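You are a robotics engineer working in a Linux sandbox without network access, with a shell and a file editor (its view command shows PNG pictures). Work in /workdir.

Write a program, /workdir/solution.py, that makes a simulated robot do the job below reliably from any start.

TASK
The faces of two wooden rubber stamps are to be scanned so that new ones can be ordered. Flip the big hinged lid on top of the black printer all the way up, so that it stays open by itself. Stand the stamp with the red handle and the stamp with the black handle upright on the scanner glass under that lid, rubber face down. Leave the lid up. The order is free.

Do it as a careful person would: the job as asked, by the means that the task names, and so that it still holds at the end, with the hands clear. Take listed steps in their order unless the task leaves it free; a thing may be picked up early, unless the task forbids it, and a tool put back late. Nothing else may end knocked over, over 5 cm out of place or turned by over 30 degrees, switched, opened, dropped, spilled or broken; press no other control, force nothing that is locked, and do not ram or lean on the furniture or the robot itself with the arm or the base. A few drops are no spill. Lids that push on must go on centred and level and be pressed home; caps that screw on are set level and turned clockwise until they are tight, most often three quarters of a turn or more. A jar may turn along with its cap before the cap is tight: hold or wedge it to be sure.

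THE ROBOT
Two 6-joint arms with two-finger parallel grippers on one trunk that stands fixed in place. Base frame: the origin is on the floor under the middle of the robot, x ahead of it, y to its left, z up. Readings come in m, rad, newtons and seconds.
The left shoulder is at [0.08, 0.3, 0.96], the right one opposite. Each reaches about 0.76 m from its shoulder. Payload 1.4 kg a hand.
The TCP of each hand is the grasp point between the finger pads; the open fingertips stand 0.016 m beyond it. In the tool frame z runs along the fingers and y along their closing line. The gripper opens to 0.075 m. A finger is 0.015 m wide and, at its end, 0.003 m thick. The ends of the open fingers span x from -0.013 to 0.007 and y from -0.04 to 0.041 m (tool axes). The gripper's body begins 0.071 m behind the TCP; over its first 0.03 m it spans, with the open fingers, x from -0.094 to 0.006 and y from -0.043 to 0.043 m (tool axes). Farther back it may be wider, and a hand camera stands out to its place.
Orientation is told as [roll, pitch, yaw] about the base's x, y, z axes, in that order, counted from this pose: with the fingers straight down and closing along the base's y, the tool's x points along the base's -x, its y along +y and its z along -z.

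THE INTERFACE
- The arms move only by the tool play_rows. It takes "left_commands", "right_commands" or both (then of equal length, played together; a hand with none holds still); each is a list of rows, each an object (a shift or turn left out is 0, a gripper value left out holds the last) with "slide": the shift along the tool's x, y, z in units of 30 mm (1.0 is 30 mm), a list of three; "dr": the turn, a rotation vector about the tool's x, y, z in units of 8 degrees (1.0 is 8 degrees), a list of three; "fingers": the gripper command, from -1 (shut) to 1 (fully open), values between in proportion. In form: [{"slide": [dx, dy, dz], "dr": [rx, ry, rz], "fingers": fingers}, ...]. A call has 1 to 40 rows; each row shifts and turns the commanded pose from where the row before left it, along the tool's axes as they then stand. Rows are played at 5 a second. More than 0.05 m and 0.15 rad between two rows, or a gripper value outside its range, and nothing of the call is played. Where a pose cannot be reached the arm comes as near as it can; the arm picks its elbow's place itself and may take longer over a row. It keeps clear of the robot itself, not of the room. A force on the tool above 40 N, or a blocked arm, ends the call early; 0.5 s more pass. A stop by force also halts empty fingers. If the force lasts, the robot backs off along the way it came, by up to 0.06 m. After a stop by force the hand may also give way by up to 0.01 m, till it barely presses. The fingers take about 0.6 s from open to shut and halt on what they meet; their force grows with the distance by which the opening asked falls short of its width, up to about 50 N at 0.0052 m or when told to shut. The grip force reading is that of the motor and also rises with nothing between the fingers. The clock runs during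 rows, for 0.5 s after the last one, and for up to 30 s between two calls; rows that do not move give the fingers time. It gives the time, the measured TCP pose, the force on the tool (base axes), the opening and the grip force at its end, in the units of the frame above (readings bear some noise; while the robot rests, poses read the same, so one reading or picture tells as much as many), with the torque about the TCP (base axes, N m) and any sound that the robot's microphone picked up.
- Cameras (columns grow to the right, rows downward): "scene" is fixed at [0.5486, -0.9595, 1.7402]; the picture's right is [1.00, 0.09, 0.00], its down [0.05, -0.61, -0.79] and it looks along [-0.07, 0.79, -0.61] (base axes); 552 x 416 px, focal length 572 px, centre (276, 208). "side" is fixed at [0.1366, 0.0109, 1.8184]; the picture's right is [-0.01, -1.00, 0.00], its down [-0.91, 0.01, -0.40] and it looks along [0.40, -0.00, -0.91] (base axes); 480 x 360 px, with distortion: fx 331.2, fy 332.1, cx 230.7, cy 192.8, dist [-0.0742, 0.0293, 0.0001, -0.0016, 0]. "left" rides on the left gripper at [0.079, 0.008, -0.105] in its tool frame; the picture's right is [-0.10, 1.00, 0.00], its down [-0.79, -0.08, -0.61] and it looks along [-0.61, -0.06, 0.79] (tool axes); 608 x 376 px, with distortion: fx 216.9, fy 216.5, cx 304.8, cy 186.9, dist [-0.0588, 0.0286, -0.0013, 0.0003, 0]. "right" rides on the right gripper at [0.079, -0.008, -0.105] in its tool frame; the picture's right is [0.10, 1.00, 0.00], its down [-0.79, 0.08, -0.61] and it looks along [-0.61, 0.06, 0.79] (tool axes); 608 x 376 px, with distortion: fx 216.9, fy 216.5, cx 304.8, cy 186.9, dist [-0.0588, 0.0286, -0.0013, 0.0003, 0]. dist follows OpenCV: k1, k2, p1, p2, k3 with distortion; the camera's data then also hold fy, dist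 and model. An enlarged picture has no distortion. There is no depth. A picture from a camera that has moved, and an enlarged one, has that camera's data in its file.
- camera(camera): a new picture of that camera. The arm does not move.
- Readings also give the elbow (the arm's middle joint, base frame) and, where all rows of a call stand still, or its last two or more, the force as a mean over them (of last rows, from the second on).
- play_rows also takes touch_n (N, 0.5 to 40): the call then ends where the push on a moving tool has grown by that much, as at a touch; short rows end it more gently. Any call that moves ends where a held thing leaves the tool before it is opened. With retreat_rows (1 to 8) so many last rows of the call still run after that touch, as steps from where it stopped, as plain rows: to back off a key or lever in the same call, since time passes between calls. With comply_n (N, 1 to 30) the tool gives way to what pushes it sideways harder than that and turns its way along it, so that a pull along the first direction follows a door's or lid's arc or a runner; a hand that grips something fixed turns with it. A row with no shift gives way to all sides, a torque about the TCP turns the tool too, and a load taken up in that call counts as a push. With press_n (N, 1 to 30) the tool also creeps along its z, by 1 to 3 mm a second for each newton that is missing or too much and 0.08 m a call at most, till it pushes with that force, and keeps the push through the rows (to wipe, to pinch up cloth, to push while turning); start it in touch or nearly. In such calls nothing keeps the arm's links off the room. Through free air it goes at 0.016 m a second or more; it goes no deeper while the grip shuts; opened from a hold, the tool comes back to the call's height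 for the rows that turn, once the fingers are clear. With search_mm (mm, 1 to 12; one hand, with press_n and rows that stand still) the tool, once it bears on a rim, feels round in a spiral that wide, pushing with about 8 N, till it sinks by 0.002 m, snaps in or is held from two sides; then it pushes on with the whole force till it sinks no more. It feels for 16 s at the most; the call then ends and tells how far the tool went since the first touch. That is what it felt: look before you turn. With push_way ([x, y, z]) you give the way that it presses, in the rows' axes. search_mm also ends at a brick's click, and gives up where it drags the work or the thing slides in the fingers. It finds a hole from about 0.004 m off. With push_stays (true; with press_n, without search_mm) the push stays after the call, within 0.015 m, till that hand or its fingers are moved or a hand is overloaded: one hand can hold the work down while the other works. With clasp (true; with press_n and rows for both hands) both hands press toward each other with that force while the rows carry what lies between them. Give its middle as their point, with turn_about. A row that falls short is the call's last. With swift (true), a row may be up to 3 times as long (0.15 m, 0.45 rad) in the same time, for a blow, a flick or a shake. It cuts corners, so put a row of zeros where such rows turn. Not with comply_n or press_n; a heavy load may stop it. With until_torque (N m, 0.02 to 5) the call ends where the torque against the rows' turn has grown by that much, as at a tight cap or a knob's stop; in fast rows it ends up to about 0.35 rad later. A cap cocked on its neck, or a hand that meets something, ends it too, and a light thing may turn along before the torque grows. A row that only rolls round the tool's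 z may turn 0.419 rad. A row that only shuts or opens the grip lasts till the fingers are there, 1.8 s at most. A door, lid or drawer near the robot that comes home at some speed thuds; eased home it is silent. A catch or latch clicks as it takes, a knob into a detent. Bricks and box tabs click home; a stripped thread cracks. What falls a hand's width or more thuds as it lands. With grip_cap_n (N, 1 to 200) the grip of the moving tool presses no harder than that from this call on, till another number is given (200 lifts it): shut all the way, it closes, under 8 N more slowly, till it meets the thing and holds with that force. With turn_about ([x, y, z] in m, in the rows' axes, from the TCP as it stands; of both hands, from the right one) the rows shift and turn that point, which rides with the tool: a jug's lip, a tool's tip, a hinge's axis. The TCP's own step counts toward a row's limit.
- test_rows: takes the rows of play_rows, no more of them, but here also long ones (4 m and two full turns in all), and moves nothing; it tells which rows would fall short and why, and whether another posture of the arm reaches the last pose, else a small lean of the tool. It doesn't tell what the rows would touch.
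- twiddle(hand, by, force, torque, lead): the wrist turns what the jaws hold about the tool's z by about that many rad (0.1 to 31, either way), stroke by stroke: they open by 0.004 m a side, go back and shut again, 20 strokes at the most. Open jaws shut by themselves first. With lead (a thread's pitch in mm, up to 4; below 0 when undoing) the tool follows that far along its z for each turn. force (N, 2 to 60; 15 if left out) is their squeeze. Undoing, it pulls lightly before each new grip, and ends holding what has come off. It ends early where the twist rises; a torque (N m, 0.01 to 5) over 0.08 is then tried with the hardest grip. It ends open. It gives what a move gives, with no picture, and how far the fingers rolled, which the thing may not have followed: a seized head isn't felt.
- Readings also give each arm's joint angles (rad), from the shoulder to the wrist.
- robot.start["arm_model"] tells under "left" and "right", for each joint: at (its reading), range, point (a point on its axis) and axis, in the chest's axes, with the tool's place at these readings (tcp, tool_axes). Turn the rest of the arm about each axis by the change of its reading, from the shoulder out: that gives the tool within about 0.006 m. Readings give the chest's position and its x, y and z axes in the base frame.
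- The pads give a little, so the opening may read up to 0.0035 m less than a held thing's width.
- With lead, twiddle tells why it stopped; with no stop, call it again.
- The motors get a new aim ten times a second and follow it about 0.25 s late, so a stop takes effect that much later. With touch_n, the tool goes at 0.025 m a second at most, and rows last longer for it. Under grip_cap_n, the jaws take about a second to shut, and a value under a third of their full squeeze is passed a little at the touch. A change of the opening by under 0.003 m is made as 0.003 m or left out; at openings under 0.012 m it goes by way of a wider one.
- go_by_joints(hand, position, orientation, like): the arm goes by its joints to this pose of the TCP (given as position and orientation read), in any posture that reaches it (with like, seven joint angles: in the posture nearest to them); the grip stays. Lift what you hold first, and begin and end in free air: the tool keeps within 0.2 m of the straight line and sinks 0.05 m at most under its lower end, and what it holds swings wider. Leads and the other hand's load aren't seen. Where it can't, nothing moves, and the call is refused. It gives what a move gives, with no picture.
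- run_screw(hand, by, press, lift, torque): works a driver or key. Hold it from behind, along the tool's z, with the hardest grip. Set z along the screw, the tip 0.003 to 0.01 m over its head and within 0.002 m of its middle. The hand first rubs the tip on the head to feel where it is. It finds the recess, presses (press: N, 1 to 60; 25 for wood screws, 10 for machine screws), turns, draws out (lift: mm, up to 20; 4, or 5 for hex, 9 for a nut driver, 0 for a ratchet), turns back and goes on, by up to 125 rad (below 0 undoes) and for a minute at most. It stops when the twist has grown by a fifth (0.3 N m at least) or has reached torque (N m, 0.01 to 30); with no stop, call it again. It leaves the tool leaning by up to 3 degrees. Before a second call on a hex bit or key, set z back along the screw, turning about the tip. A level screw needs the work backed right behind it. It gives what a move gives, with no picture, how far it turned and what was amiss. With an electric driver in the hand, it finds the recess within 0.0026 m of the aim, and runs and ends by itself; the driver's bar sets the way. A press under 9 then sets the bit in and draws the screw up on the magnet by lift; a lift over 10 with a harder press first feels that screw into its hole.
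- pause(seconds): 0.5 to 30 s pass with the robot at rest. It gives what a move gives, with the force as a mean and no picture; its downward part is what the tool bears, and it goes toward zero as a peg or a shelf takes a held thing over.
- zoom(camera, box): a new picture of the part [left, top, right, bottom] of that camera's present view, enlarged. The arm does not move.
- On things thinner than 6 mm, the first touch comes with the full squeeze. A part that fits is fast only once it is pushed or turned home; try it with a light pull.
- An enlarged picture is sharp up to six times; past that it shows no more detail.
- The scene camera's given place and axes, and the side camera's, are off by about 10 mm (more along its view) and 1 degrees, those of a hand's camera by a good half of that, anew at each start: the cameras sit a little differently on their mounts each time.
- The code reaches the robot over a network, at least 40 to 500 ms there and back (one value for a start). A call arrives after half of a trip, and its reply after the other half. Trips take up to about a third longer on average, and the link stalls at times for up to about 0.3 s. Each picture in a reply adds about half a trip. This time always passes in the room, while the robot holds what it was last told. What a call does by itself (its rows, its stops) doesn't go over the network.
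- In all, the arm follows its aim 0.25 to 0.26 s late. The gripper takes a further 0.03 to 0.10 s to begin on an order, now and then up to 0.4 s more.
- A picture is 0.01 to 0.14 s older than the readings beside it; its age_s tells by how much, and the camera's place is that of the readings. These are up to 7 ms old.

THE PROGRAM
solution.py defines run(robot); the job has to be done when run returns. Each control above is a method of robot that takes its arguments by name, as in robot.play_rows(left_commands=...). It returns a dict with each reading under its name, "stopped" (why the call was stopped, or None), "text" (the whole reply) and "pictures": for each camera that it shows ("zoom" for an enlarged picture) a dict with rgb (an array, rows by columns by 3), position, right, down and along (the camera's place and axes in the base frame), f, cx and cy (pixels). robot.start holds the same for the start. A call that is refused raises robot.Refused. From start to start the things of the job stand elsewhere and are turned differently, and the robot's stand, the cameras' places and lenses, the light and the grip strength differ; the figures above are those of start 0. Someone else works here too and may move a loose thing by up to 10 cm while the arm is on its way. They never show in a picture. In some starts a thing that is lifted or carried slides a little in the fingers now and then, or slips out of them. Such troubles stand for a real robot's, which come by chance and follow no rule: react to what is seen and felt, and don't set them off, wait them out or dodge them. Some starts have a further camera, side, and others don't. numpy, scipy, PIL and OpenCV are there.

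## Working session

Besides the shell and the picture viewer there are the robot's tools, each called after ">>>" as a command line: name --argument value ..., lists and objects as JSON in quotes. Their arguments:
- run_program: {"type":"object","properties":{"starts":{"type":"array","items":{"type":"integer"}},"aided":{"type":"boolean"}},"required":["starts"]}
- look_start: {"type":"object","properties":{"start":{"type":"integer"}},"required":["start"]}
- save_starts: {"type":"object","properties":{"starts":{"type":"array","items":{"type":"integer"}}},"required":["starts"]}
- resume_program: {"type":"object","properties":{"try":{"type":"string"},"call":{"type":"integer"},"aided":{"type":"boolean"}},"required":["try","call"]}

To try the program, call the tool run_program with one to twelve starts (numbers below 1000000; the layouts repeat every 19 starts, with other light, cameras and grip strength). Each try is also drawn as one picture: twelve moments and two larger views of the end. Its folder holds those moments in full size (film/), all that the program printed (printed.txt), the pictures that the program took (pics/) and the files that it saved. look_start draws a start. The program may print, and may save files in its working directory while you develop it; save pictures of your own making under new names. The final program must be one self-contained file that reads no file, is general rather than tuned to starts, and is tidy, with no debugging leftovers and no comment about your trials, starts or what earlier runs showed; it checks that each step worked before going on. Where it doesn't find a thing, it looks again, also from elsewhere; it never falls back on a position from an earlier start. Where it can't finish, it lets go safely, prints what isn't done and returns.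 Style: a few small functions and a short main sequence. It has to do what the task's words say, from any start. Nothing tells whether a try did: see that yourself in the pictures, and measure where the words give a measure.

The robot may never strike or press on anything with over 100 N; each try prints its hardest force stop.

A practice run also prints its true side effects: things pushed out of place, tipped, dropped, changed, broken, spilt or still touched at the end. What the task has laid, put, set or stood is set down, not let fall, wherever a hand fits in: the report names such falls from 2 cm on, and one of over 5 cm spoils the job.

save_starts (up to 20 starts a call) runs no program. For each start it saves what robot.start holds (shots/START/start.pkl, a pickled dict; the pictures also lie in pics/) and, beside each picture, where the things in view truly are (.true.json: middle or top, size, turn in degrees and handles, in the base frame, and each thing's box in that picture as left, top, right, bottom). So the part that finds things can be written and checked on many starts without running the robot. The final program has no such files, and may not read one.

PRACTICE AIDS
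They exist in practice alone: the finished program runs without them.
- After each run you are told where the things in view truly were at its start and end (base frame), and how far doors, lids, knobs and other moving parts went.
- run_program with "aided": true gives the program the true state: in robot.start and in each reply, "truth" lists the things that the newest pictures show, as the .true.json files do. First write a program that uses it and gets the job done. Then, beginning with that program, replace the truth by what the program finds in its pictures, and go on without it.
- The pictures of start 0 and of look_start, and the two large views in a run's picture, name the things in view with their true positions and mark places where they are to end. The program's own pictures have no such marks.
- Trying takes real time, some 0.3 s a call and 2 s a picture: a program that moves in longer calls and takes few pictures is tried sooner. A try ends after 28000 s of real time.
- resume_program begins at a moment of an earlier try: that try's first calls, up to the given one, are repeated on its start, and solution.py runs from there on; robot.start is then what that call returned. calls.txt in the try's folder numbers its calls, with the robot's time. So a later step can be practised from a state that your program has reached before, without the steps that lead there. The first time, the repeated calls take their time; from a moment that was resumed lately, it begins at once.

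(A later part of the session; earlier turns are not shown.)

```bash
cd /workdir; cat dev/main.py; cat dev/wrap.py; cat dev/lg.sh dev/ll.sh
```

```text
"""Flips the printer's scanner lid up and stands both rubber stamps on the glass.

The left hand's camera finds the lid's label, the glass and the stamps by colour and fits their
known shapes to the outlines. The right hand feels for the lid's edge and lifts it with one
fingertip. The left hand carries each stamp by its knob. Lengths are in m, angles in degrees.
"""
import itertools
from collections import namedtuple

import cv2
import numpy as np
from scipy.optimize import least_squares
from scipy.spatial.transform import Rotation

UP = np.array([0.0, 0.0, 1.0])
DESK, GLASS, LID = 0.72, 0.842, 0.864  # heights of the three surfaces

# The printer's frame has its origin in the middle of the shut lid's top front edge.
LABEL_AT, LABEL_HALF = np.array([0.031, 0.11, 0.0]), (0.025, 0.0175, 0.0)
GLASS_AT, GLASS_HALF = np.array([0.124, 0.0, GLASS - LID]), (0.105, 0.13, 0.0)
BODY_AT, BODY_HALF = np.array([0.142, -0.032, -0.07]), (0.144, 0.182, 0.074)
HINGE = 0.255

# A stamp's wooden block, and how far its knob's ridge and its rubber face lie from the block's middle.
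BLOCK_HALF, TO_KNOB, TO_FACE = (0.0248, 0.012, 0.0066), 0.043, 0.0115

# In the tool's frame: joint springs, the pads' middle, and balls (x, y, z, radius) around the low parts.
STIFFNESS = np.array([80.0, 80.0, 80.0, 10.0, 10.0, 10.0])
PADS, OPEN = np.array([-0.003, 0.0, 0.0]), 0.046
HAND = np.array([[0, 0.025, 0.016, 0.01], [0, -0.025, 0.016, 0.01], [0, 0.035, -0.05, 0.028],
                 [0, -0.035, -0.05, 0.028], [0.085, 0.008, -0.113, 0.04]])

Stamp = namedtuple("Stamp", "colour middle axes")


class Unfinished(Exception):
    """A step that could not be done."""


# ---------------------------------------------------------------- geometry

def spin(order, angles):
    return Rotation.from_euler(order, angles, degrees=True).as_matrix()


def aim(yaw, tilt, roll=0):
    """Tool axes with the fingers tilted from straight down toward the heading yaw."""
    return spin("ZY", [yaw, -tilt]) @ np.diag([-1.0, 1.0, -1.0]) @ spin("z", roll)


def heading(yaw):
    return spin("z", yaw)[:, 0]


def corners(half):
    return np.array(list(itertools.product((-1, 1), repeat=3))) * half


def box_distance(points, middle, half):
    return np.linalg.norm((np.abs(points - middle) - half).clip(0), axis=-1)


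class Frame:
    """A level frame, given by its origin and its heading."""

    def __init__(self, origin=(0, 0, 0), yaw=0.0):
        self.origin, self.yaw, self.axes = np.array(origin, float), yaw, spin("z", yaw)

    def world(self, points):
        return self.origin + np.asarray(points) @ self.axes.T

    def local(self, points):
        return (points - self.origin) @ self.axes


# ---------------------------------------------------------------- the arms

class Arm:
    """One arm. Its moves place the tool point `tip` and are told in the axes of `frame`."""

    def __init__(self, robot, hand):
        self.robot, self.hand, self.reading = robot, hand, robot.start
        model, chest = robot.start["arm_model"][hand], np.array(robot.start["chest position"])
        free = np.ptp(model["range"], axis=1) > 0
        self.zero, self.range = np.array(model["at"])[free], np.array(model["range"])[free]
        self.pivots = np.array(model["point"])[free] + chest
        self.shafts = np.array([a / np.linalg.norm(a) for a in np.array(model["axis"])[free]])
        self.rest = chest + model["tcp"], Rotation.from_matrix(np.transpose(model["tool_axes"])).as_matrix()
        self.frame, self.tip, self.lens_shift = Frame(), PADS, np.zeros(3)
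        self.command = self.pose()
        self.turn = self.command[1]

    def pose(self):
        place, angles = self.reading[self.hand + "_position"], self.reading[self.hand + "_orientation"]
        return np.array(place), spin("xyz", np.degrees(angles)) @ aim(0, 0)

    def at(self):
        place, axes = self.pose()
        return self.frame.local(place + axes @ self.tip)

    def width(self):
        return self.reading[self.hand + "_gripper_width"]

    def bearing(self, point):
        x, y, _ = point - self.pivots[0]
        return np.degrees(np.arctan2(y, x))

    def forward(self, joints):
        """The tip's place, the tool's axes, and how both change with each joint."""
        turn, shift, pivots, shafts = np.eye(3), np.zeros(3), [], []
        for pivot, shaft, angle in zip(self.pivots, self.shafts, joints - self.zero):
            pivots.append(turn @ pivot + shift)
            shafts.append(turn @ shaft)
            turn = turn @ cv2.Rodrigues(shaft * angle)[0]
            shift = pivots[-1] - turn @ pivot
        axes = turn @ self.rest[1]
        place = turn @ self.rest[0] + shift + axes @ self.tip
        return place, axes, np.hstack([np.cross(shafts, place - pivots), 0.2 * np.array(shafts)]).T

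    def solve(self, point, axes):
        """Joint angles that bring the tip nearest to a pose, and by how much they miss it."""
        joints = self.zero
        for _ in range(100):
            place, turn, rates = self.forward(joints)
            miss = np.r_[point - place, 0.2 * Rotation.from_matrix(axes @ turn.T).as_rotvec()]
            if np.linalg.norm(miss) < 1e-4:
                break
            change = rates.T @ np.linalg.solve(rates @ rates.T + 1e-4 * np.eye(6), miss)
            joints = np.clip(joints + change * min(1, 0.4 / np.abs(change).max()), *(self.range + [0.005, -0.005]).T)
        return joints, np.linalg.norm(miss)

    def reaches(self, point, axes):
        """Whether the arm gets there with its elbow well bent; a stretched arm does not hold still."""
        joints, miss = self.solve(point, axes)
        return miss < 0.001 and joints[2] > np.radians(50)

    def move(self, point, turn=None, push=(0, 0, 0), step=0.03, opening=None, **options):
        """Goes straight to a pose, with the soft joints wound up so that the tip pushes with `push` N there."""
        self.turn = self.turn if turn is None else self.frame.axes @ turn
        joints, _ = self.solve(self.frame.world(point), self.turn)
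        joints = joints + self.frame.axes @ push @ self.forward(joints)[2][:3] / STIFFNESS
        place, axes, _ = self.forward(np.clip(joints, *(self.range + [0.005, -0.005]).T))
        start, held = self.command
        self.command = place - axes @ self.tip, axes
        shift, twist = self.command[0] - start, Rotation.from_matrix(held.T @ axes).as_rotvec()
        count = int(np.clip(np.ceil(max(np.linalg.norm(shift) / step, np.linalg.norm(twist) / 0.12)), 1, 40))
        rows = [{"slide": (shift @ held @ cv2.Rodrigues(twist * k / count)[0] / count / 0.03).tolist(),
                 "dr": (np.degrees(twist) / count / 8).tolist()} for k in range(count)]
        return self.play(rows, opening, **options)

    def stand_by(self, point, yaw, tilt, opening=None):
        """Goes to a pose in free air, drawn back toward the shoulder as far as the arm needs."""
        places = [point - back * heading(self.bearing(point)) for back in np.arange(0, 0.2, 0.015)]
        self.move(next((p for p in places if self.reaches(p, aim(yaw, tilt))), point), aim(yaw, tilt), opening=opening)

    def play(self, rows, opening=None, **options):
        """Plays rows, and tells whether they ran to their end."""
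        if opening is not None:
            rows[0]["fingers"] = 2 * opening / 0.075 - 1
        self.reading = self.robot.play_rows(**{self.hand + "_commands": rows}, **options)
        if self.reading["stopped"]:
            self.command = self.pose()
        return not self.reading["stopped"]

    def grip(self, opening, **options):
        self.play([{}, {}], opening, **options)

    def look(self, box=None):
        if box is None:
            picture = self.robot.camera(camera=self.hand)["pictures"][self.hand]
        else:
            picture = self.robot.zoom(camera=self.hand, box=box)["pictures"]["zoom"]
        return View(picture, self.lens_shift)


# ---------------------------------------------------------------- seeing

class View:
    """A picture with its camera's place, and its colours freed of their cast."""

    def __init__(self, picture, lens_shift):
        self.axes = np.array([picture["right"], picture["down"], picture["along"]])
        self.place = picture["position"] + lens_shift @ self.axes
        self.focal, self.bend = picture["f"], np.array(picture.get("dist", np.zeros(5)), float)
        self.lens = np.array([[self.focal, 0, picture["cx"]], [0, picture.get("fy", self.focal), picture["cy"]], [0, 0, 1]])
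        rgb = cv2.GaussianBlur(picture["rgb"].astype(np.float32), (0, 0), 0.8) + 4
        usable = rgb[(rgb.max(2) > 30) & (rgb.max(2) < 245)]
        self.rgb = rgb / np.median(usable / usable[:, 1:2], axis=0)
        self.size = np.array(rgb.shape[1::-1])
        red, green, blue = self.rgb.transpose(2, 0, 1)
        warmth, hue = (red - blue) / (red + 5), (green - blue) / np.maximum(red - blue, 1)
        self.woodiness = ((warmth - 0.2) / 0.3).clip(0, 1) * (hue > 0.27) * (hue < 0.62) * (red > 30)
        self.wood, self.red = self.woodiness > 0.62, (warmth > 0.39) & (hue <= 0.27) & (red > 30)

    def flat(self, pixels):
        return cv2.undistortPoints(np.array(pixels, float).reshape(-1, 1, 2), self.lens, self.bend)[:, 0]

    def ray(self, pixel):
        way = np.append(self.flat(pixel), 1) @ self.axes
        return way / np.linalg.norm(way)

    def on_level(self, pixel, height):
        way = self.ray(pixel)
        return self.place + way * (height - self.place[2]) / min(way[2], -0.02)

    def pixels(self, points):
        seen = (np.reshape(points, (-1, 3)) - self.place) @ self.axes.T
        return cv2.projectPoints(seen, np.zeros(3), np.zeros(3), self.lens, self.bend)[0][:, 0]

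    def scale(self, point):
        """Pixels to the metre at a point."""
        return self.focal / max((point - self.place) @ self.axes[2], 0.02)

    def patch(self, point, radius):
        """Mask of the pixels that look at a ball."""
        mask = np.zeros(self.wood.shape, np.uint8)
        middle = self.pixels(point)[0].clip(-9999, 9999).astype(int)
        return cv2.circle(mask, middle.tolist(), int(radius * self.scale(point)) + 1, 1, -1) > 0

    def ring(self, outline, near, far):
        """Mask of a band round an outline."""
        outside = cv2.fillConvexPoly(np.ones(self.wood.shape, np.uint8), cv2.convexHull(outline), 0)
        distance = cv2.distanceTransform(outside, cv2.DIST_L2, 3)
        return (distance > near) & (distance <= far)

    def box(self, point, radius):
        """A part of the picture, of the picture's own shape, that holds a ball."""
        half = self.size / self.size[1] * np.clip(radius * self.scale(point), self.size[1] / 12, self.size[1] / 2)
        middle = self.pixels(point)[0].clip(half, self.size - half)
        return np.r_[middle - half, middle + half].round().astype(int).tolist()

    def fit(self, outline, half, middle, poses):
        """Fits a box to the convex parts of an outline. Gives its middle, its axes and the misfit in m."""
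        hull = cv2.convexHull(outline)
        rim = self.flat([p for p in outline[::1 + len(outline) // 160] if (p > 0).all() and (p < self.size - 1).all()
                         and cv2.pointPolygonTest(hull, p.tolist(), True) < 2])

        def placed(x, pose):
            return x[:3], Rotation.from_euler("zxy", x[3:]).as_matrix() @ pose

        def gaps(x, pose):
            place, axes = placed(x, pose)
            seen = (place + corners(half) @ axes.T - self.place) @ self.axes.T
            shape = seen[:, :2] / seen[:, 2:].clip(0.01)
            shape = shape[cv2.convexHull(shape.astype(np.float32), returnPoints=False)[:, 0]]
            normals = (np.roll(shape, -1, 0) - shape)[:, ::-1] * [1, -1]
            normals /= np.linalg.norm(normals, axis=1, keepdims=True) + 1e-12
            outside = (rim @ normals.T - (shape * normals).sum(1)).max(1) * self.focal - 1
            return np.r_[outside / 1.5, x[4:] / 0.05]

        tries = [(least_squares(gaps, np.r_[middle, 0, 0, 0], args=(pose,), loss="soft_l1", max_nfev=40,
                                x_scale=[0.01] * 3 + [0.1] * 3), pose) for pose in poses]
        best, pose = min(tries, key=lambda t: t[0].cost)
        return *placed(best.x, pose), 1.5 * np.abs(best.fun).mean() / self.scale(best.x[:3])

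    def match(self, half, middle, axes, reach):
        """Shifts a box to where its outline lies best on the wood's. Gives its middle and a score up to 1."""
        margin = int(reach * self.scale(middle))
        wood, best = np.pad(self.woodiness.astype(np.float32), margin), (-1, middle)
        for share in 1 + np.linspace(-1, 1, 11) * reach / np.linalg.norm(middle - self.place):
            place = self.place + share * (middle - self.place)
            hull = cv2.convexHull((16 * self.pixels(place + corners(half) @ axes.T)).astype(np.int32))
            shape = cv2.dilate(cv2.fillConvexPoly(np.zeros(self.wood.shape, np.float32), hull, 1, shift=4), None)
            edge = shape - cv2.GaussianBlur(shape, (0, 0), margin / 6.5)
            _, score, _, shift = cv2.minMaxLoc(cv2.matchTemplate(wood, edge / (edge.clip(0).sum() + 1), cv2.TM_CCORR))
            if score > best[0]:
                best = score, place + (np.array(shift) - margin) @ self.axes[:2] / self.scale(place)
        return best[::-1]


def outlines(mask, least):
    """Outlines of the mask's patches of at least that many pixels, the largest first."""
    mask = cv2.morphologyEx(mask.astype(np.uint8), cv2.MORPH_OPEN, np.ones((3, 3)))
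    found = cv2.findContours(mask, cv2.RETR_EXTERNAL, cv2.CHAIN_APPROX_NONE)[0]
    return sorted((c[:, 0] for c in found if cv2.contourArea(c) >= least), key=cv2.contourArea, reverse=True)


def calibrate_camera(arm):
    """Measures how the camera sits on its mount, from the open fingertips seen against the wall."""
    for yaw in (10, 25, 0):
        arm.move([0.42, 0.33, 1.0], aim(yaw, 65), opening=0.075)
        view, (place, axes) = arm.look(), arm.pose()
        tips = place + np.array([[0.005, -0.039, 0.016], [0.005, 0.039, 0.016]]) @ axes.T
        across = []
        for u, v in view.pixels(tips).astype(int):
            window = view.rgb[v - 30:v + 30, u - 30:u + 30, 1]
            rows, columns = np.nonzero(window < (np.median(window[0]) + window.min()) / 2)
            end = rows <= rows.min() + 2
            way = view.ray([u - 30 + columns[end].mean(), v - 30 + rows.min()])
            across.append(np.eye(3) - np.outer(way, way))
        shift = np.linalg.solve(sum(across), sum(a @ (tip - view.place) for a, tip in zip(across, tips)))
        if np.linalg.norm(shift) < 0.02 and np.linalg.norm(across[0] @ (tips[0] - view.place - shift)) < 0.002:
            arm.lens_shift = view.axes @ shift
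            return


def find_label(view):
    """The outline of the bright label with the orange heading on the black lid, or None."""
    red, _, blue = view.rgb.transpose(2, 0, 1)
    orange = blue < 0.75 * red
    for level in (130, 100, 170, 75):
< truncated lines 303-359 >
...s)


def stamps_in_view(arm, place, within):
    """The stamps that are seen near a place and on its level, the nearest first."""
    view, stamps = arm.look(), []
    for outline in outlines(view.wood, 30):
        guess = view.on_level(outline.mean(0), place[2])
        area = cv2.contourArea(outline) / view.scale(guess) ** 2
        around = view.rgb[view.ring(outline, 3, 8)]
        if np.linalg.norm(guess - place) < within and 1e-4 < area < 5e-3 and np.mean(around[:, 2] > 0.65 * around[:, 0]) > 0.55:
            stamps.append(measure_stamp(arm, view, guess))
    stamps = [s for s in stamps if s and abs(s.middle[2] - place[2]) < 0.06]
    return sorted(stamps, key=lambda s: np.linalg.norm(s.middle - place))


def follow(arm, stamp):
    """Finds a stamp again close to where it is expected, whatever lies behind it; or None."""
    view = arm.look(arm.look().box(stamp.middle + 0.012 * UP, 0.052))
    middle, _ = view.match(BLOCK_HALF, stamp.middle, stamp.axes, 0.028)
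    middle, score = view.match(BLOCK_HALF, middle, stamp.axes, 0.009)
    return stamp._replace(middle=middle) if score > 0.3 else None


def survey_desk(arm, wanted):
    """The stamps on the desk by colour, looked for from one place after another."""
    stamps = {}
    for place, yaw, tilt in [((0.36, 0.26, 0.99), -10, 20), ((0.48, 0.25, 0.99), -15, 22), ((0.33, 0.15, 1.0), -30, 12),
                             ((0.42, 0.36, 1.0), 10, 15), ((0.42, 0.0, 1.02), -50, 15)]:
        arm.stand_by(place, yaw, tilt, opening=0)
        for stamp in stamps_in_view(arm, np.array([0.5, 0.18, DESK + TO_FACE]), 0.36):
            stamps[stamp.colour] = stamp._replace(middle=np.append(stamp.middle[:2], DESK + TO_FACE))
        if wanted <= set(stamps):
            break
    return stamps


def survey_glass(arm, printer, spots):
    """The stamps that stand on the glass, by colour."""
    place = np.mean(spots, axis=0) + TO_FACE * UP
    yaw = arm.bearing(place)
    arm.stand_by(place - 0.11 * heading(yaw) + 0.18 * UP, yaw, 40, opening=0)
    return {s.colour: s for s in stamps_in_view(arm, place, 0.2)}


def lid_stands(arm, printer):
    """Whether the upright lid is seen, dark before the wall."""
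    upper = printer.world([HINGE - 0.02, 0.08, 0.18])
    arm.move([0.42, 0.28, 1.05], aim(arm.bearing(upper) + 18, 58), opening=0)
    view = arm.look()
    return np.median(view.rgb[view.patch(upper, 0.02)]) < 0.5 * np.percentile(view.rgb, 70)


# ---------------------------------------------------------------- the lid

def touch_top(arm, y):
    """Height at which the fingertip comes to rest on the shut lid."""
    arm.move([0.035, y, 0.045], aim(-18, 65, -87))
    arm.move([0.035, y, -0.035], step=0.006)
    top = arm.at()[2]
    arm.move([0.035, y, top + 0.03], step=0.015)
    return top


def touch_edge(arm, y, top):
    """Creeps toward the lid's front edge. Gives where it is, or None if the lid stands open."""
    arm.move([-0.055, y, top + 0.025], aim(-18, 65, -87), step=0.015)
    arm.move([-0.046, y, top - 0.014], step=0.015)
    for x in np.arange(-0.036, 0.045, 0.004):
        arm.move([x, y, top - 0.014], step=0.003)
        if x - arm.at()[0] > 0.0052:
            return arm.at()[0]
    return None


def prise_lid(arm, y, top, edge):
    """Slides the fingertip into the slot under the lid and lifts ever harder, until the catch gives."""
    arm.move([edge + 0.005, y, top - 0.055], step=0.004)
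    if arm.at()[2] < top - 0.033:
        return False
    arm.move(arm.at(), push=(8, 0, -2), step=0.004)
    seat = arm.at()[2]
    for lift in np.arange(3, 32, 1.5):
        x, _, z = arm.at()
        if not arm.move([x, y, z], push=(max(6, 0.4 * lift), 0, lift), step=0.008) or arm.at()[2] > seat + 0.015:
            return True
    return False


def swing_lid(arm, y, hinge):
    """Pushes the lid round its hinge from below and eases it against its stop. Tells whether it got there."""
    def under(angle):
        late = np.clip((angle - 45) / 30, 0, 1)
        return hinge + spin("y", angle) @ [-0.21 + 0.035 * late, y - 0.025 * late, -0.018]

    def opened():
        x, _, z = arm.at() - hinge
        return np.degrees(np.arctan2(z, -x) + np.arcsin(0.018 / np.hypot(x, z)))

    def tool(angle):
        last = np.array([12 + arm.bearing(arm.frame.world(under(80))) - arm.frame.yaw, 100, -90])
        share = np.clip((angle - 20) / 55, 0, 1)
        return aim(*((1 - share) * np.array([-18, 80, -87]) + share * last))

    arm.move(arm.at(), aim(-18, 80, -87), push=(4, 0, 2), step=0.012)
    arm.move(under(opened()), push=(2, 0, 1), step=0.012)
    force = 5
    for _ in range(25):
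        angle = min(opened() + 12, 76)
        arm.move(under(angle), tool(angle), push=force * spin("y", angle)[:, 2], step=0.012)
        force = np.clip(force + 0.3 * (angle - opened()), 0, 25)
        if opened() > 72:
            break
    for _ in range(4):
        before = arm.at()
        arm.move([min(before[0] + 0.045, hinge[0] - 0.005), *under(80)[1:]], step=0.0012, touch_n=12)
        if arm.at()[0] < before[0] + 0.003:
            break
    arm.move(arm.at(), push=(force + 4, 0, 0), step=0.002)
    return opened() > 80


def open_lid(arm, printer):
    """Opens the lid with the lower fingertip of a hand that is turned on its side."""
    arm.move([0.42, -0.2, 0.97], aim(0, 50, -45), opening=0.06)
    arm.frame, arm.tip = printer, np.array([-0.003, 0.03, 0.016])
    y = np.interp(printer.origin[0], [0.49, 0.59], [-0.04, -0.085])
    top, hinge, done = touch_top(arm, y), None, False
    for aside in (0, -0.015, 0.015, -0.025, 0.025):
        edge = touch_edge(arm, y + aside, top)
        hinge = np.array([(edge or 0) + HINGE, 0, top]) if edge is not None or hinge is None else hinge
        if edge is None or prise_lid(arm, y + aside, top, edge):
            done = swing_lid(arm, y + aside, hinge)
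        arm.move(arm.at() - [0.06, 0, 0], step=0.012)
        arm.move([-0.06, y, top + 0.12], aim(-18, 65, -87))
        if done:
            break
    arm.frame, arm.tip = Frame(), PADS
    arm.move([0.38, -0.32, 1.0], aim(0, 35))
    if not done:
        raise Unfinished("the lid did not open")


# ---------------------------------------------------------------- the stamps

def plan_spot(arm, printer, taken):
    """A free place on the glass, and the least tilt of the hand that reaches it."""
    for tilt in range(46, 72, 2):
        x, y, _ = np.array(GLASS_HALF) - np.interp(tilt, [46, 62], [0.06, 0.042])
        spots = printer.world([GLASS_AT + [dx, dy, 0] for dx in np.arange(0.004 - x, x, 0.004)
                               for dy in np.arange(y - (0 if taken else 0.058), -y, -0.004)])
        way = heading(arm.bearing(printer.world(GLASS_AT + [-x, y, 0])))
        for other in taken:
            ahead, aside = (spots - other) @ way, (spots - other) @ np.cross(UP, way)
            spots = spots[np.hypot(ahead.clip(None, 0), aside) > 0.069]
        spot = spots[np.argmin(spots @ way)]
        if arm.reaches(spot + 0.08 * UP, aim(arm.bearing(spot), tilt)):
            break
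    return spot, tilt


def plan_grasp(arm, stamp, tilt, others, printer):
    """A score for the room that the hand has at a stamp, and the heading that gives it most."""
    knob, best = stamp.middle + TO_KNOB * UP, (-1, 0)
    for swing in (0, 12, -12, 24, -24, 36, -36, 48, -48, 60, -60):
        yaw = arm.bearing(knob) + swing
        balls = knob + HAND[:, :3] @ aim(yaw, tilt).T
        room = [box_distance(printer.local(balls), BODY_AT, BODY_HALF)]
        room += [box_distance(balls, other.middle + 0.022 * UP, (0.022, 0.022, 0.034)) for other in others]
        miss = arm.solve(knob - 0.015 * heading(yaw), aim(yaw, tilt))[1]
        best = max(best, (min((room - HAND[:, 3]).min(), 0) - 1e-4 * abs(swing) - 2 * miss, yaw))
    return best


def close_in(arm, stamp, tilt, others, printer):
    """Brings the open fingers round a stamp's knob, looking again at every step. Gives the stamp, or None."""
    yaw = arm.bearing(stamp.middle)
    arm.stand_by(stamp.middle + 0.15 * UP - 0.02 * heading(yaw), yaw, 25, opening=OPEN)
    stamp = next(iter(stamps_in_view(arm, stamp.middle, 0.05)), None)
    if stamp is None:
        return None
    yaw = plan_grasp(arm, stamp, tilt, others, printer)[1]
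    back = 0.03 * UP - 0.02 * heading(yaw)
    goal = stamp.middle + TO_KNOB * stamp.axes[:, 2] + back
    arm.move(goal + 2 * back, aim(yaw, tilt))
    arm.move(goal, step=0.015)
    for slack in (0, 1, 1, 1.3, 1.6, 2):
        stamp = follow(arm, stamp)
        if stamp is None:
            return None
        miss = stamp.middle + (TO_KNOB - 0.001) * stamp.axes[:, 2] - arm.at()
        if np.linalg.norm(miss @ arm.turn / [0.0035, 0.003, 0.006]) < slack:
            return stamp
        goal = goal + miss
        arm.move(goal + back, step=0.015)
        arm.move(goal, step=0.01)
    return None


def set_down(arm, goal):
    """Lowers the held stamp, from a little over `goal`, until the surface bears it."""
    goal = goal + 0.018 * UP
    arm.move(goal, step=0.005)
    free = np.clip(arm.at()[2] - goal[2], 0.003, 0.007)
    for _ in range(12):
        goal = goal - 0.004 * UP
        arm.move(goal, step=0.004)
        if arm.at()[2] - goal[2] > free + 0.006:
            break


def carry(arm, stamp, spot, tilt):
    """Takes the stamp between the fingers to a spot on the glass and stands it there."""
    arm.grip(0.03)
    arm.grip(0, grip_cap_n=25)
    yaw, start, axes = arm.bearing(spot), arm.at(), arm.pose()[1]
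    goal = spot + (start[2] - DESK + 0.003) * UP
    rise = np.append((start - 0.02 * heading(arm.bearing(start)))[:2], goal[2] + 0.045)
    for point, turn in [(start + 0.03 * UP, None), (rise, None), (goal - 0.11 * heading(yaw) + 0.04 * UP, aim(yaw, tilt)),
                        (goal - 0.035 * heading(yaw) + 0.035 * UP, None)]:
        if arm.width() < 0.006:
            return False
        arm.move(point, turn, step=0.015)
        change = arm.pose()[1] @ axes.T
        follow(arm, stamp._replace(middle=arm.at() + change @ (stamp.middle - start), axes=change @ stamp.axes))
    if arm.width() > 0.006:
        set_down(arm, goal)
    return arm.width() > 0.006


def withdraw(arm):
    """Opens the fingers and takes the hand up and away."""
    back = heading(arm.bearing(arm.at()))
    arm.grip(OPEN)
    arm.move(arm.at() + 0.045 * UP - 0.035 * back, step=0.008)
    arm.move(np.append(arm.at()[:2], 1.0) - 0.04 * back)


def place_stamps(arm, printer):
    placed, taken = {}, {}
    for _ in range(6):
        stamps = survey_desk(arm, {"red", "black"} - set(placed))
        if not stamps:
            break
        taken = {c: p for c, p in taken.items() if c not in stamps}
        spot, tilt = plan_spot(arm, printer, list(taken.values()))
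        others = {c: [s for s in stamps.values() if s.colour != c] for c in stamps}
        colour = max(stamps, key=lambda c: plan_grasp(arm, stamps[c], min(tilt, 63), others[c], printer))
        stamp = close_in(arm, stamps[colour], min(tilt, 63), others[colour], printer)
        if stamp and carry(arm, stamp, spot, tilt):
            taken[colour] = spot
        withdraw(arm)
        if stamp:
            placed = survey_glass(arm, printer, [spot])
        if len(placed) == 2:
            return
    raise Unfinished("not on the glass: the stamp with the " + " and the ".join({"red", "black"} - set(placed)) + " handle")


def run(robot):
    left, right = Arm(robot, "left"), Arm(robot, "right")
    try:
        calibrate_camera(left)
        printer = find_printer(left)
        left.move([0.36, 0.3, 1.0], aim(-10, 20))
        open_lid(right, printer)
        lid_stands(left, printer)
        place_stamps(left, printer)
    except Unfinished as reason:
        print("Not done:", reason)
    left.move([0.38, 0.3, 1.02], aim(0, 30))


import sys as _sys, pickle as _pickle
np.set_printoptions(precision=4, suppress=True, linewidth=220)
_LOG = open("log.txt", "w")
def _say(*a): print(*a, file=_LOG, flush=True)
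def _truth(r):
    out = []
    for t in r.get("truth", []) or []:
        if t["name"] == "scanner lid": out.append(f"lid {t['now']} piv {t['pivot'][:2]}")
        if "stamp" in t["name"]: out.append(f"{t['name'][:4]} {t['centre']} y{t['yaw']:.0f} t{t['tilt']}")
    return " | ".join(out)
_play = Arm.play
def _logged_play(self, rows, opening=None, **options):
    f = _sys._getframe(2); cmd = self.command
    ok = _play(self, rows, opening, **options)
    r = self.reading; p, R = self.pose()
    _say(f"{f.f_code.co_name[:10]}:{f.f_lineno} t{r['t']:.0f}", self.at(), "e", np.round(1000 * (p - cmd[0]), 1), np.round(np.degrees(Rotation.from_matrix(R @ cmd[1].T).as_rotvec())), "F", np.round(r[self.hand + "_ft_force"]), "w", self.width(), "el%.0f" % np.degrees(r[self.hand + "_joint angles"][3]), (r["stopped"] or "")[:90], _truth(r))
    return ok
Arm.play = _logged_play
_fit = View.fit
def _logged_fit(self, outline, half, middle, poses):
    m, a, e = _fit(self, outline, half, middle, poses)
    _say("   fit", _sys._getframe(1).f_code.co_name, m, "up", np.round(a[:, 2], 2), "yaw", round(np.degrees(np.arctan2(a[1, 0], a[0, 0]))), "misfit", round(e * 1000, 2))
    return m, a, e
View.fit = _logged_fit
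def _spy(name, show):
    g = globals(); f = g[name]
    def w(*a, **k):
        out = f(*a, **k); _say("==", name, show(out, *a)); return out
    g[name] = w
_spy("calibrate_camera", lambda o, a: np.round(1000 * a.lens_shift, 1))
_spy("printer_frame", lambda o, *a: (o.origin, round(o.yaw, 1)))
_spy("plan_spot", lambda o, *a: o)
_spy("survey_desk", lambda o, *a: {k: v.middle for k, v in o.items()})
_spy("survey_glass", lambda o, *a: {k: v.middle for k, v in o.items()})
_spy("follow", lambda o, a, s: o and (o.colour, "shift", np.round(1000 * (o.middle - s.middle), 1), "knob-pads in tool", np.round(1000 * (o.middle + TO_KNOB * o.axes[:, 2] - a.at()) @ a.turn, 1)))
_match = View.match
def _logged_match(self, half, middle, axes, reach):
    m, sc = _match(self, half, middle, axes, reach)
    if reach < 0.01: _say("   match", m, round(sc, 2))
    return m, sc
View.match = _logged_match
for _n in ("touch_top", "touch_edge", "prise_lid", "swing_lid", "lid_stands"): _spy(_n, lambda o, *a: o)
_spy("close_in", lambda o, *a: bool(o))
#!/bin/bash
# lg.sh run [from-pattern]
sed -n "/${2:-plan_spot}/,\$p" runs/$1/log.txt | sed -E 's/lid [-0-9.]+ piv \[[^]]*\] \|//; s/ F \[[^]]*\]//; s/\] \[[-0-9. ]*\] w/] w/; s/measure_stamp //; s/knob-pads in tool/kp/; s/array//g; s/  +/ /g' | cut -c1-${W:-200}
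#!/bin/bash
# lid log
for r in "$@"; do echo "### $r"; sed -n '/== touch_edge/,/lid_stands/p' runs/$r/log.txt | sed -E 's/ \| (paid|true).*//; s/  +/ /g; s/stopped in row ([0-9]+) \(right hand\): the force on the tool changed by as much as was asked; the/TOUCH\1/; s/ w 0\.0[0-9]*//; s/swing_lid/sw/; s/prise_lid/pr/; s/piv \[([0-9.]+),[^]]*\]/\1/' | awk '/^pr/{last=$0; n++; next} {if(last!=""){print n" x "last; last=""; n=0} print}' | cut -c1-${W:-190}; done
```

```bash
cd /workdir; sed -n 296,365p dev/main.py
```

```text
def find_label(view):
    """The outline of the bright label with the orange heading on the black lid, or None."""
    red, _, blue = view.rgb.transpose(2, 0, 1)
    orange = blue < 0.75 * red
    for level in (130, 100, 170, 75):
        for outline in outlines(red > level, 20):
            area = cv2.contourArea(outline) / view.scale(view.on_level(outline.mean(0), LID)) ** 2
            if 1.5e-4 < area < 4e-3:
                inside, around = view.ring(outline, -1, 0), view.ring(outline, 2, 4 + len(outline) / 40)
                on_black = np.percentile(red[around], 80) < 0.5 * np.median(red[inside]) and orange[around].mean() < 0.1
                if on_black and 0.1 < orange[inside].mean() < 0.6:
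                    return outline
    return None


def printer_frame(arm, middle, axes, part_at):
    """The printer's frame from the fitted pose of one of its level parts."""
    yaw = (np.degrees(np.arctan2(axes[1, 0], axes[0, 0])) + 90) % 180 - 90
    level = Rotation.align_vectors([UP], [axes[:, 2]])[0].as_matrix()
    origin = arm.at() + level @ (middle - arm.at()) - spin("z", yaw) @ part_at
    return Frame([origin[0], origin[1], LID], yaw)


def find_printer(arm):
    """Spots the label from afar and then measures it from close by."""
    for place, yaw, tilt in [((0.42, 0.22, 1.05), -30, 45), ((0.42, 0.08, 1.08), -25, 40), ((0.45, 0.3, 1.1), 0, 35),
                             ((0.42, 0.0, 1.1), -50, 45)]:
        arm.stand_by(place, yaw, tilt)
        view = arm.look()
        outline = find_label(view)
        if outline is None:
            continue
        label = view.on_level(outline.mean(0), LID)
        yaw = arm.bearing(label)
        arm.stand_by(label - 0.03 * heading(yaw) + 0.1 * UP, yaw, 38)
        view = arm.look()
        outline = find_label(view)
        if outline is None:
            continue
        label = view.on_level(outline.mean(0), LID)
        view = arm.look(view.box(label, 0.045))
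        outline = find_label(view)
        if outline is not None:
            middle, axes, misfit = view.fit(outline, LABEL_HALF, label, [spin("z", a) for a in (-30, 0, 30)])
            if misfit < 0.0006:
                return printer_frame(arm, middle, axes, LABEL_AT)
    raise Unfinished("the printer's lid was not found")


def measure_stamp(arm, view, place):
    """The stamp whose block lies in the direction of `place`, from an enlarged picture; or None."""
    view = arm.look(view.box(place + 0.012 * UP, 0.052))
    found = outlines(view.wood, 1e-4 * view.scale(place) ** 2)
    if not found:
        return None
    outline = min(found, key=lambda o: np.linalg.norm(o.mean(0) - view.pixels(place)))
    guess = view.place + view.ray(outline.mean(0)) * np.linalg.norm(place - view.place)
    middle, axes, misfit = view.fit(outline, BLOCK_HALF, guess, [spin("z", a) for a in (0, 45, 90, 135)])
    if misfit > 0.0004 or axes[2, 2] < 0.97:
        return None
    red = view.red[view.patch(middle + 0.025 * axes[:, 2], 0.012)]
    return Stamp("red" if red.sum() > 0.15 * red.size else "black", middle, axes)


def stamps_in_view(arm, place, within):
    """The stamps that are seen near a place and on its level, the nearest first."""
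    view, stamps = arm.look(), []
    for outline in outlines(view.wood, 30):
        guess = view.on_level(outline.mean(0), place[2])
```

```bash
cd /workdir; W=230 dev/ll.sh 025_start46 025_start40; ls runs/025_start46 runs/025_start46/pics | head -60
```

```text
### 025_start46
== touch_edge 0.007784151457110601
15 x pr:442 t75 [ 0.0604 -0.0836 0.1802] e [-3. 1. -6.8] [-0. 1. 0.] F [-2. -1. 0.] el98 lid 35.9 0.845
== pr True
sw:462 t77 [ 0.0687 -0.0779 0.1973] e [ 0.3 2.2 -6.9] [-0. 0. -0.] F [ 5. 3. -2.] el86 lid 35.9 0.845
sw:463 t79 [ 0.1174 -0.0848 0.1576] e [-4.3 1.4 3.3] [ 0. -1. 0.] F [-13. -4. -0.] el74 lid 35.9 0.845
sw:467 t81 [ 0.1647 -0.1007 0.1959] e [-2.6 2.7 4.2] [0. 0. 0.] F [0. 0. 0.] el83 lid 35.6 0.845
sw:467 t83 [ 0.2008 -0.1113 0.1822] e [-2.9 1.9 6.8] [-0. -1. -0.] F [-11. 0. 1.] el71 lid 35.6 0.845
sw:473 t91 [ 0.2436 -0.1062 0.1747] e [-2.6 3. 9.2] [-0. -1. -0.] F [-9. -1. 0.] el47 lid 35.6 0.845
sw:473 t94 [ 0.2556 -0.1067 0.1778] e [-2.7 2.6 12.2] [-0. -1. -0.] F [-10. -1. 1.] el36 lid 35.6 0.845
sw:473 t95 [ 0.2556 -0.1068 0.1779] e [-2.7 2.5 12.3] [-0. -1. -0.] F [-10. -1. -0.] el36 lid 35.6 0.845
sw:476 t97 [ 0.2561 -0.1086 0.1725] e [-1.1 6.1 3.2] [-0. -1. 1.] F [-0. 1. -0.] el35 lid 35.3 0.845
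== sw True
open_lid:491 t99 [ 0.1974 -0.1103 0.1611] e [ 1.7 -1.5 -11. ] [-0. 1. -0.] F [ 9. 1. -1.] el74 lid 32.8 0.845
open_lid:492 t102 [-0.06 -0.083 0.1093] e [ 0.4 1.2 -6.7] [-0. 1. 0.] F [ 5. 1. -2.] el111 lid 32.6 0.845
open_lid:496 t106 [ 0.383 -0.3178 1.0012] e [3.1 2.2 1.2] [-0. -1. 0.] F [-1. 1. -1.] el116 lid 32.6 0.845
lid_stands:406 t108 [0.4201 0.281 1.0499] e [ 0.1 1. -0.1] [-0. 0. 0.] F [-0. 1. 0.] el123 lid 32.6 0.845
### 025_start40
== touch_edge 0.006986079918014811
14 x pr:442 t57 [ 0.0522 -0.0855 0.1181] e [ -6.4 -1. -47.5] [-3. 10. -0.] F [ 0. 1. -5.] el99 lid 33.8 0.846
== pr True
sw:462 t58 [ 0.0558 -0.0838 0.1295] e [ -5. -1.4 -13.4] [-1. 2. -2.] F [-4. -1. -4.] el96 lid 35.8 0.846
sw:463 t60 [ 0.076 -0.0836 0.1529] e [-13.9 -0.3 30.3] [-1. -2. -4.] F [-20. -2. 6.] el87 lid 43.1 0.846
sw:467 t62 [ 0.1351 -0.0817 0.2055] e [-5. 12.4 11.3] [ 0. -1. 1.] F [-10. 1. 2.] el92 lid 61.3 0.846
sw:467 t64 [ 0.1944 -0.1003 0.1991] e [-6. 11.4 25.5] [-0. -3. 1.] F [-8. 0. 2.] el74 lid 74.8 0.846
sw:473 t69 [ 0.2225 -0.1066 0.1848] e [-18. 2.7 18.2] [-0. -2. -0.] F [2. 1. 0.] el62 TOUCH24 lid 81.6 0.846
sw:473 t70 [ 0.2226 -0.1064 0.1851] e [-35.5 3.4 18.5] [-0. -2. -0.] F [ 0. 0. -0.] el62 TOUCH3 lid 81.6 0.846
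sw:476 t72 [ 0.2243 -0.1113 0.1677] e [ 0.4 2.7 -11.4] [-0. 1. 0.] F [ 1. 0. -2.] el62 lid 81.6 0.846
== sw True
open_lid:491 t74 [ 0.1652 -0.1132 0.1572] e [ 1.4 -1.8 -10.1] [-0. 1. -0.] F [ 8. -1. -2.] el88 lid 81.6 0.846
open_lid:492 t76 [-0.061 -0.0852 0.1058] e [ -0.1 -1.1 -10.7] [-1. 1. 0.] F [ 2. 1. -2.] el111 lid 81.6 0.846
open_lid:496 t79 [ 0.3839 -0.3216 1.0009] e [ 3.9 -1.6 1. ] [-1. -0. 0.] F [ 3. -0. 1.] el114 lid 81.6 0.846
lid_stands:406 t81 [0.4237 0.2819 1.0485] e [ 3.7 1.9 -1.5] [1. 0. 0.] F [1. 1. 0.] el123 lid 81.6 0.846
runs/025_start46:
calls.txt
film
film.png
log.txt
pics
printed.txt
solution.py

runs/025_start46/pics:
000_left.json
000_left.png
000_right.json
000_right.png
000_scene.json
000_scene.png
000_side.json
000_side.png
002_left.json
002_left.png
005_left.json
005_left.png
007_left.json
007_left.png
008_zoom.json
008_zoom.png
072_left.json
072_left.png
074_left.json
074_left.png
076_zoom.json
076_zoom.png
077_zoom.json
077_zoom.png
078_zoom.json
078_zoom.png
080_left.json
080_left.png
081_zoom.json
081_zoom.png
085_left.json
085_left.png
086_zoom.json
086_zoom.png
090_left.json
090_left.png
091_zoom.json
091_zoom.png
095_left.json
095_left.png
096_zoom.json
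096_zoom.png
100_left.json
100_left.png
101_zoom.json
101_zoom.png
104_left.json
104_left.png
105_zoom.json
105_zoom.png
```

```bash
cd /workdir; grep -n "prise_lid\|touch_" runs/025_start46/log.txt | sed -E 's/ \| (paid|true).*//' | cut -c1-220; grep -A2 "lid_stands" runs/025_start4[0-7]/log.txt | grep "== lid_stands"; cat runs/025_start46/printed.txt | head -30
```

```text
9:touch_top:415 t20 [ 0.0307 -0.0811  0.048 ] e [-4.2  2.8  2.9] [0. 0. 0.] F [-8. -3.  1.] w 0.0599 el95  lid -0.0 piv [0.839, -0.152]
10:touch_top:416 t23 [ 0.0431 -0.0794 -0.004 ] e [ 5.7  4.1 30.6] [ 1. -4. -1.] F [-3.  0.  6.] w 0.0598 el97  lid -0.0 piv [0.839, -0.152]
11:touch_top:418 t26 [ 0.0321 -0.0844  0.0181] e [-2.5  0.1 -7.9] [-1.  1.  0.] F [ 0.  0. -3.] w 0.0599 el96  lid -0.0 piv [0.839, -0.152]
12:== touch_top -0.003990258353820608
13:touch_edge:424 t28 [-0.0549 -0.0861  0.0156] e [ 0.5 -1.8 -5.4] [-0.  1.  0.] F [ 4.  2. -2.] w 0.0599 el119  lid -0.0 piv [0.839, -0.152]
14:touch_edge:425 t29 [-0.047  -0.0836 -0.0137] e [-1.1  0.5  4.2] [ 0. -0. -0.] F [-1. -1.  2.] w 0.0599 el119  lid -0.0 piv [0.839, -0.152]
15:touch_edge:427 t31 [-0.039  -0.0842 -0.015 ] e [-3.3 -0.2  2.9] [ 0. -0. -0.] F [-6. -2.  2.] w 0.0599 el118  lid -0.0 piv [0.839, -0.152]
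16:touch_edge:427 t33 [-0.0346 -0.0824 -0.0137] e [-3.   1.6  4.2] [ 0. -1. -0.] F [-4. -1.  1.] w 0.0599 el116  lid -0.0 piv [0.839, -0.152]
17:touch_edge:427 t34 [-0.0304 -0.0838 -0.0148] e [-2.8  0.1  3.1] [ 0. -1. -0.] F [-4. -1.  1.] w 0.0599 el116  lid -0.0 piv [0.839, -0.152]
18:touch_edge:427 t35 [-0.0265 -0.084  -0.0141] e [-3.  -0.1  3.8] [ 0. -1. -0.] F [-4. -1.  1.] w 0.0599 el115  lid -0.0 piv [0.839, -0.152]
19:touch_edge:427 t37 [-0.0224 -0.0832 -0.0149] e [-2.8  0.6  3. ] [ 1. -1. -0.] F [-4. -1.  1.] w 0.0599 el114  lid -0.0 piv [0.839, -0.152]
20:touch_edge:427 t38 [-0.0176 -0.0826 -0.0139] e [-2.1  1.3  4. ] [ 0. -1. -0.] F [-4. -2.  1.] w 0.0599 el112  lid -0.0 piv [0.839, -0.152]
21:touch_edge:427 t40 [-0.0134 -0.0825 -0.0133] e [-1.9  1.3  4.6] [ 0. -1. -0.] F [-3. -1.  1.] w 0.0599 el111  lid -0.0 piv [0.839, -0.152]
22:touch_edge:427 t41 [-0.0093 -0.0828 -0.0144] e [-1.7  1.1  3.5] [ 0. -1. -0.] F [-5. -2.  1.] w 0.0599 el110  lid -0.0 piv [0.839, -0.152]
23:touch_edge:427 t42 [-0.0053 -0.0821 -0.0135] e [-1.8  1.8  4.4] [ 0. -1. -0.] F [-5. -1.  2.] w 0.0599 el109  lid -0.0 piv [0.839, -0.152]
24:touch_edge:427 t44 [-0.0014 -0.0821 -0.0135] e [-1.9  1.8  4.4] [ 0. -1. -0.] F [-4. -2.  2.] w 0.0599 el108  lid -0.0 piv [0.839, -0.152]
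25:touch_edge:427 t45 [ 0.0026 -0.082  -0.0138] e [-1.9  1.9  4.1] [ 0. -1. -0.] F [-5. -2.  1.] w 0.0599 el107  lid -0.0 piv [0.839, -0.152]
26:touch_edge:427 t46 [ 0.0052 -0.0815 -0.013 ] e [-3.2  2.4  4.9] [ 0. -1. -0.] F [-4. -2.  0.] w 0.0599 el106  lid -0.0 piv [0.839, -0.152]
27:touch_edge:427 t48 [ 0.0079 -0.0818 -0.0136] e [-4.4  2.3  4.3] [ 0. -0. -0.] F [-9. -4.  2.] w 0.0599 el105  lid -0.0 piv [0.839, -0.152]
28:touch_edge:427 t49 [ 0.0078 -0.0836 -0.0188] e [-7.9  0.9 -0.8] [-0.  1. -0.] F [-9. -2.  2.] w 0.0601 el104  lid -0.0 piv [0.839, -0.152]
29:== touch_edge 0.007784151457110601
30:prise_lid:435 t52 [ 0.011  -0.0832 -0.0277] e [-3.4  2.3 31.2] [-2. -3. -2.] F [-10.   2.   9.] w 0.0596 el104  lid 0.0 piv [0.839, -0.152]
31:prise_lid:438 t56 [ 0.0113 -0.0826 -0.0258] e [-17.   -6.4 -12.4] [-5.  3. -2.] F [-6.  2. -1.] w 0.0599 el105  lid 0.0 piv [0.839, -0.152]
32:prise_lid:442 t58 [ 0.0116 -0.0835 -0.0242] e [-22.7  -4.8 -43.5] [-5.  9. -1.] F [-4.  2. -5.] w 0.0605 el105  lid 0.0 piv [0.839, -0.152]
33:prise_lid:442 t59 [ 0.0114 -0.0839 -0.0237] e [-25.7  -5.1 -56.2] [-5. 11. -0.] F [-5.  2. -7.] w 0.0605 el105  lid 0.0 piv [0.839, -0.152]
34:prise_lid:442 t61 [ 0.0117 -0.084  -0.0231] e [-27.4  -4.9 -67.8] [-5. 13.  0.] F [-5.  1. -8.] w 0.0607 el105  lid 0.0 piv [0.839, -0.152]
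35:prise_lid:442 t62 [ 0.0119 -0.0841 -0.0226] e [-29.3  -4.6 -79.7] [-5. 15.  1.] F [-4.  1. -9.] w 0.0608 el105  lid 0.0 piv [0.839, -0.152]
36:prise_lid:442 t64 [ 0.0118 -0.0843 -0.0226] e [-31.1  -4.1 -92. ] [-6. 17.  1.] F [-11.  -1.  -9.] w 0.0608 el105  lid 0.0 piv [0.839, -0.152]
37:prise_lid:442 t65 [ 0.0119 -0.0843 -0.0213] e [ -32.2   -3.4 -102.4] [-6. 19.  2.] F [ -4.   1. -12.] w 0.061 el105  lid 0.1 piv [0.839, -0.152]
38:prise_lid:442 t66 [ 0.012  -0.0844 -0.0207] e [ -32.9   -2.6 -115. ] [-7. 20.  2.] F [ -3.   2. -14.] w 0.0612 el105  lid 0.1 piv [0.839, -0.152]
39:prise_lid:442 t68 [ 0.0121 -0.0846 -0.0203] e [ -33.4   -1.7 -126.7] [-7. 22.  3.] F [ -6.   1. -16.] w 0.0614 el105  lid 0.1 piv [0.839, -0.152]
40:prise_lid:442 t69 [ 0.0123 -0.0845 -0.0195] e [ -33.4   -0.6 -138.2] [-7. 24.  3.] F [ -5.   0. -16.] w 0.0616 el105  lid 0.1 piv [0.839, -0.152]
41:prise_lid:442 t70 [ 0.0122 -0.0847 -0.0189] e [ -34.2    0.3 -152.6] [-8. 27.  4.] F [ -4.   1. -19.] w 0.0616 el105  lid 0.1 piv [0.839, -0.152]
42:prise_lid:442 t72 [ 0.0125 -0.0848 -0.0184] e [ -33.9    1.5 -166.9] [-9. 29.  4.] F [ -5.   1. -20.] w 0.0617 el105  lid 0.2 piv [0.839, -0.152]
43:prise_lid:442 t73 [ 0.0129 -0.0851 -0.0176] e [ -33.2    3.  -180.7] [-10.  32.   5.] F [ -7.   0. -18.] w 0.0617 el105  lid 0.3 piv [0.839, -0.152]
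44:prise_lid:442 t75 [ 0.0604 -0.0836  0.1802] e [-3.   1.  -6.8] [-0.  1.  0.] F [-2. -1.  0.] w 0.0599 el98  lid 35.9 piv [0.845, -0.151]
45:== prise_lid True
runs/025_start40/log.txt:== lid_stands True
runs/025_start42/log.txt:== lid_stands True
runs/025_start43/log.txt:== lid_stands True
runs/025_start44/log.txt:== lid_stands True
runs/025_start45/log.txt:== lid_stands True
runs/025_start46/log.txt:== lid_stands False
runs/025_start47/log.txt:== lid_stands True
Not done: not on the glass: the stamp with the black and the red handle
```

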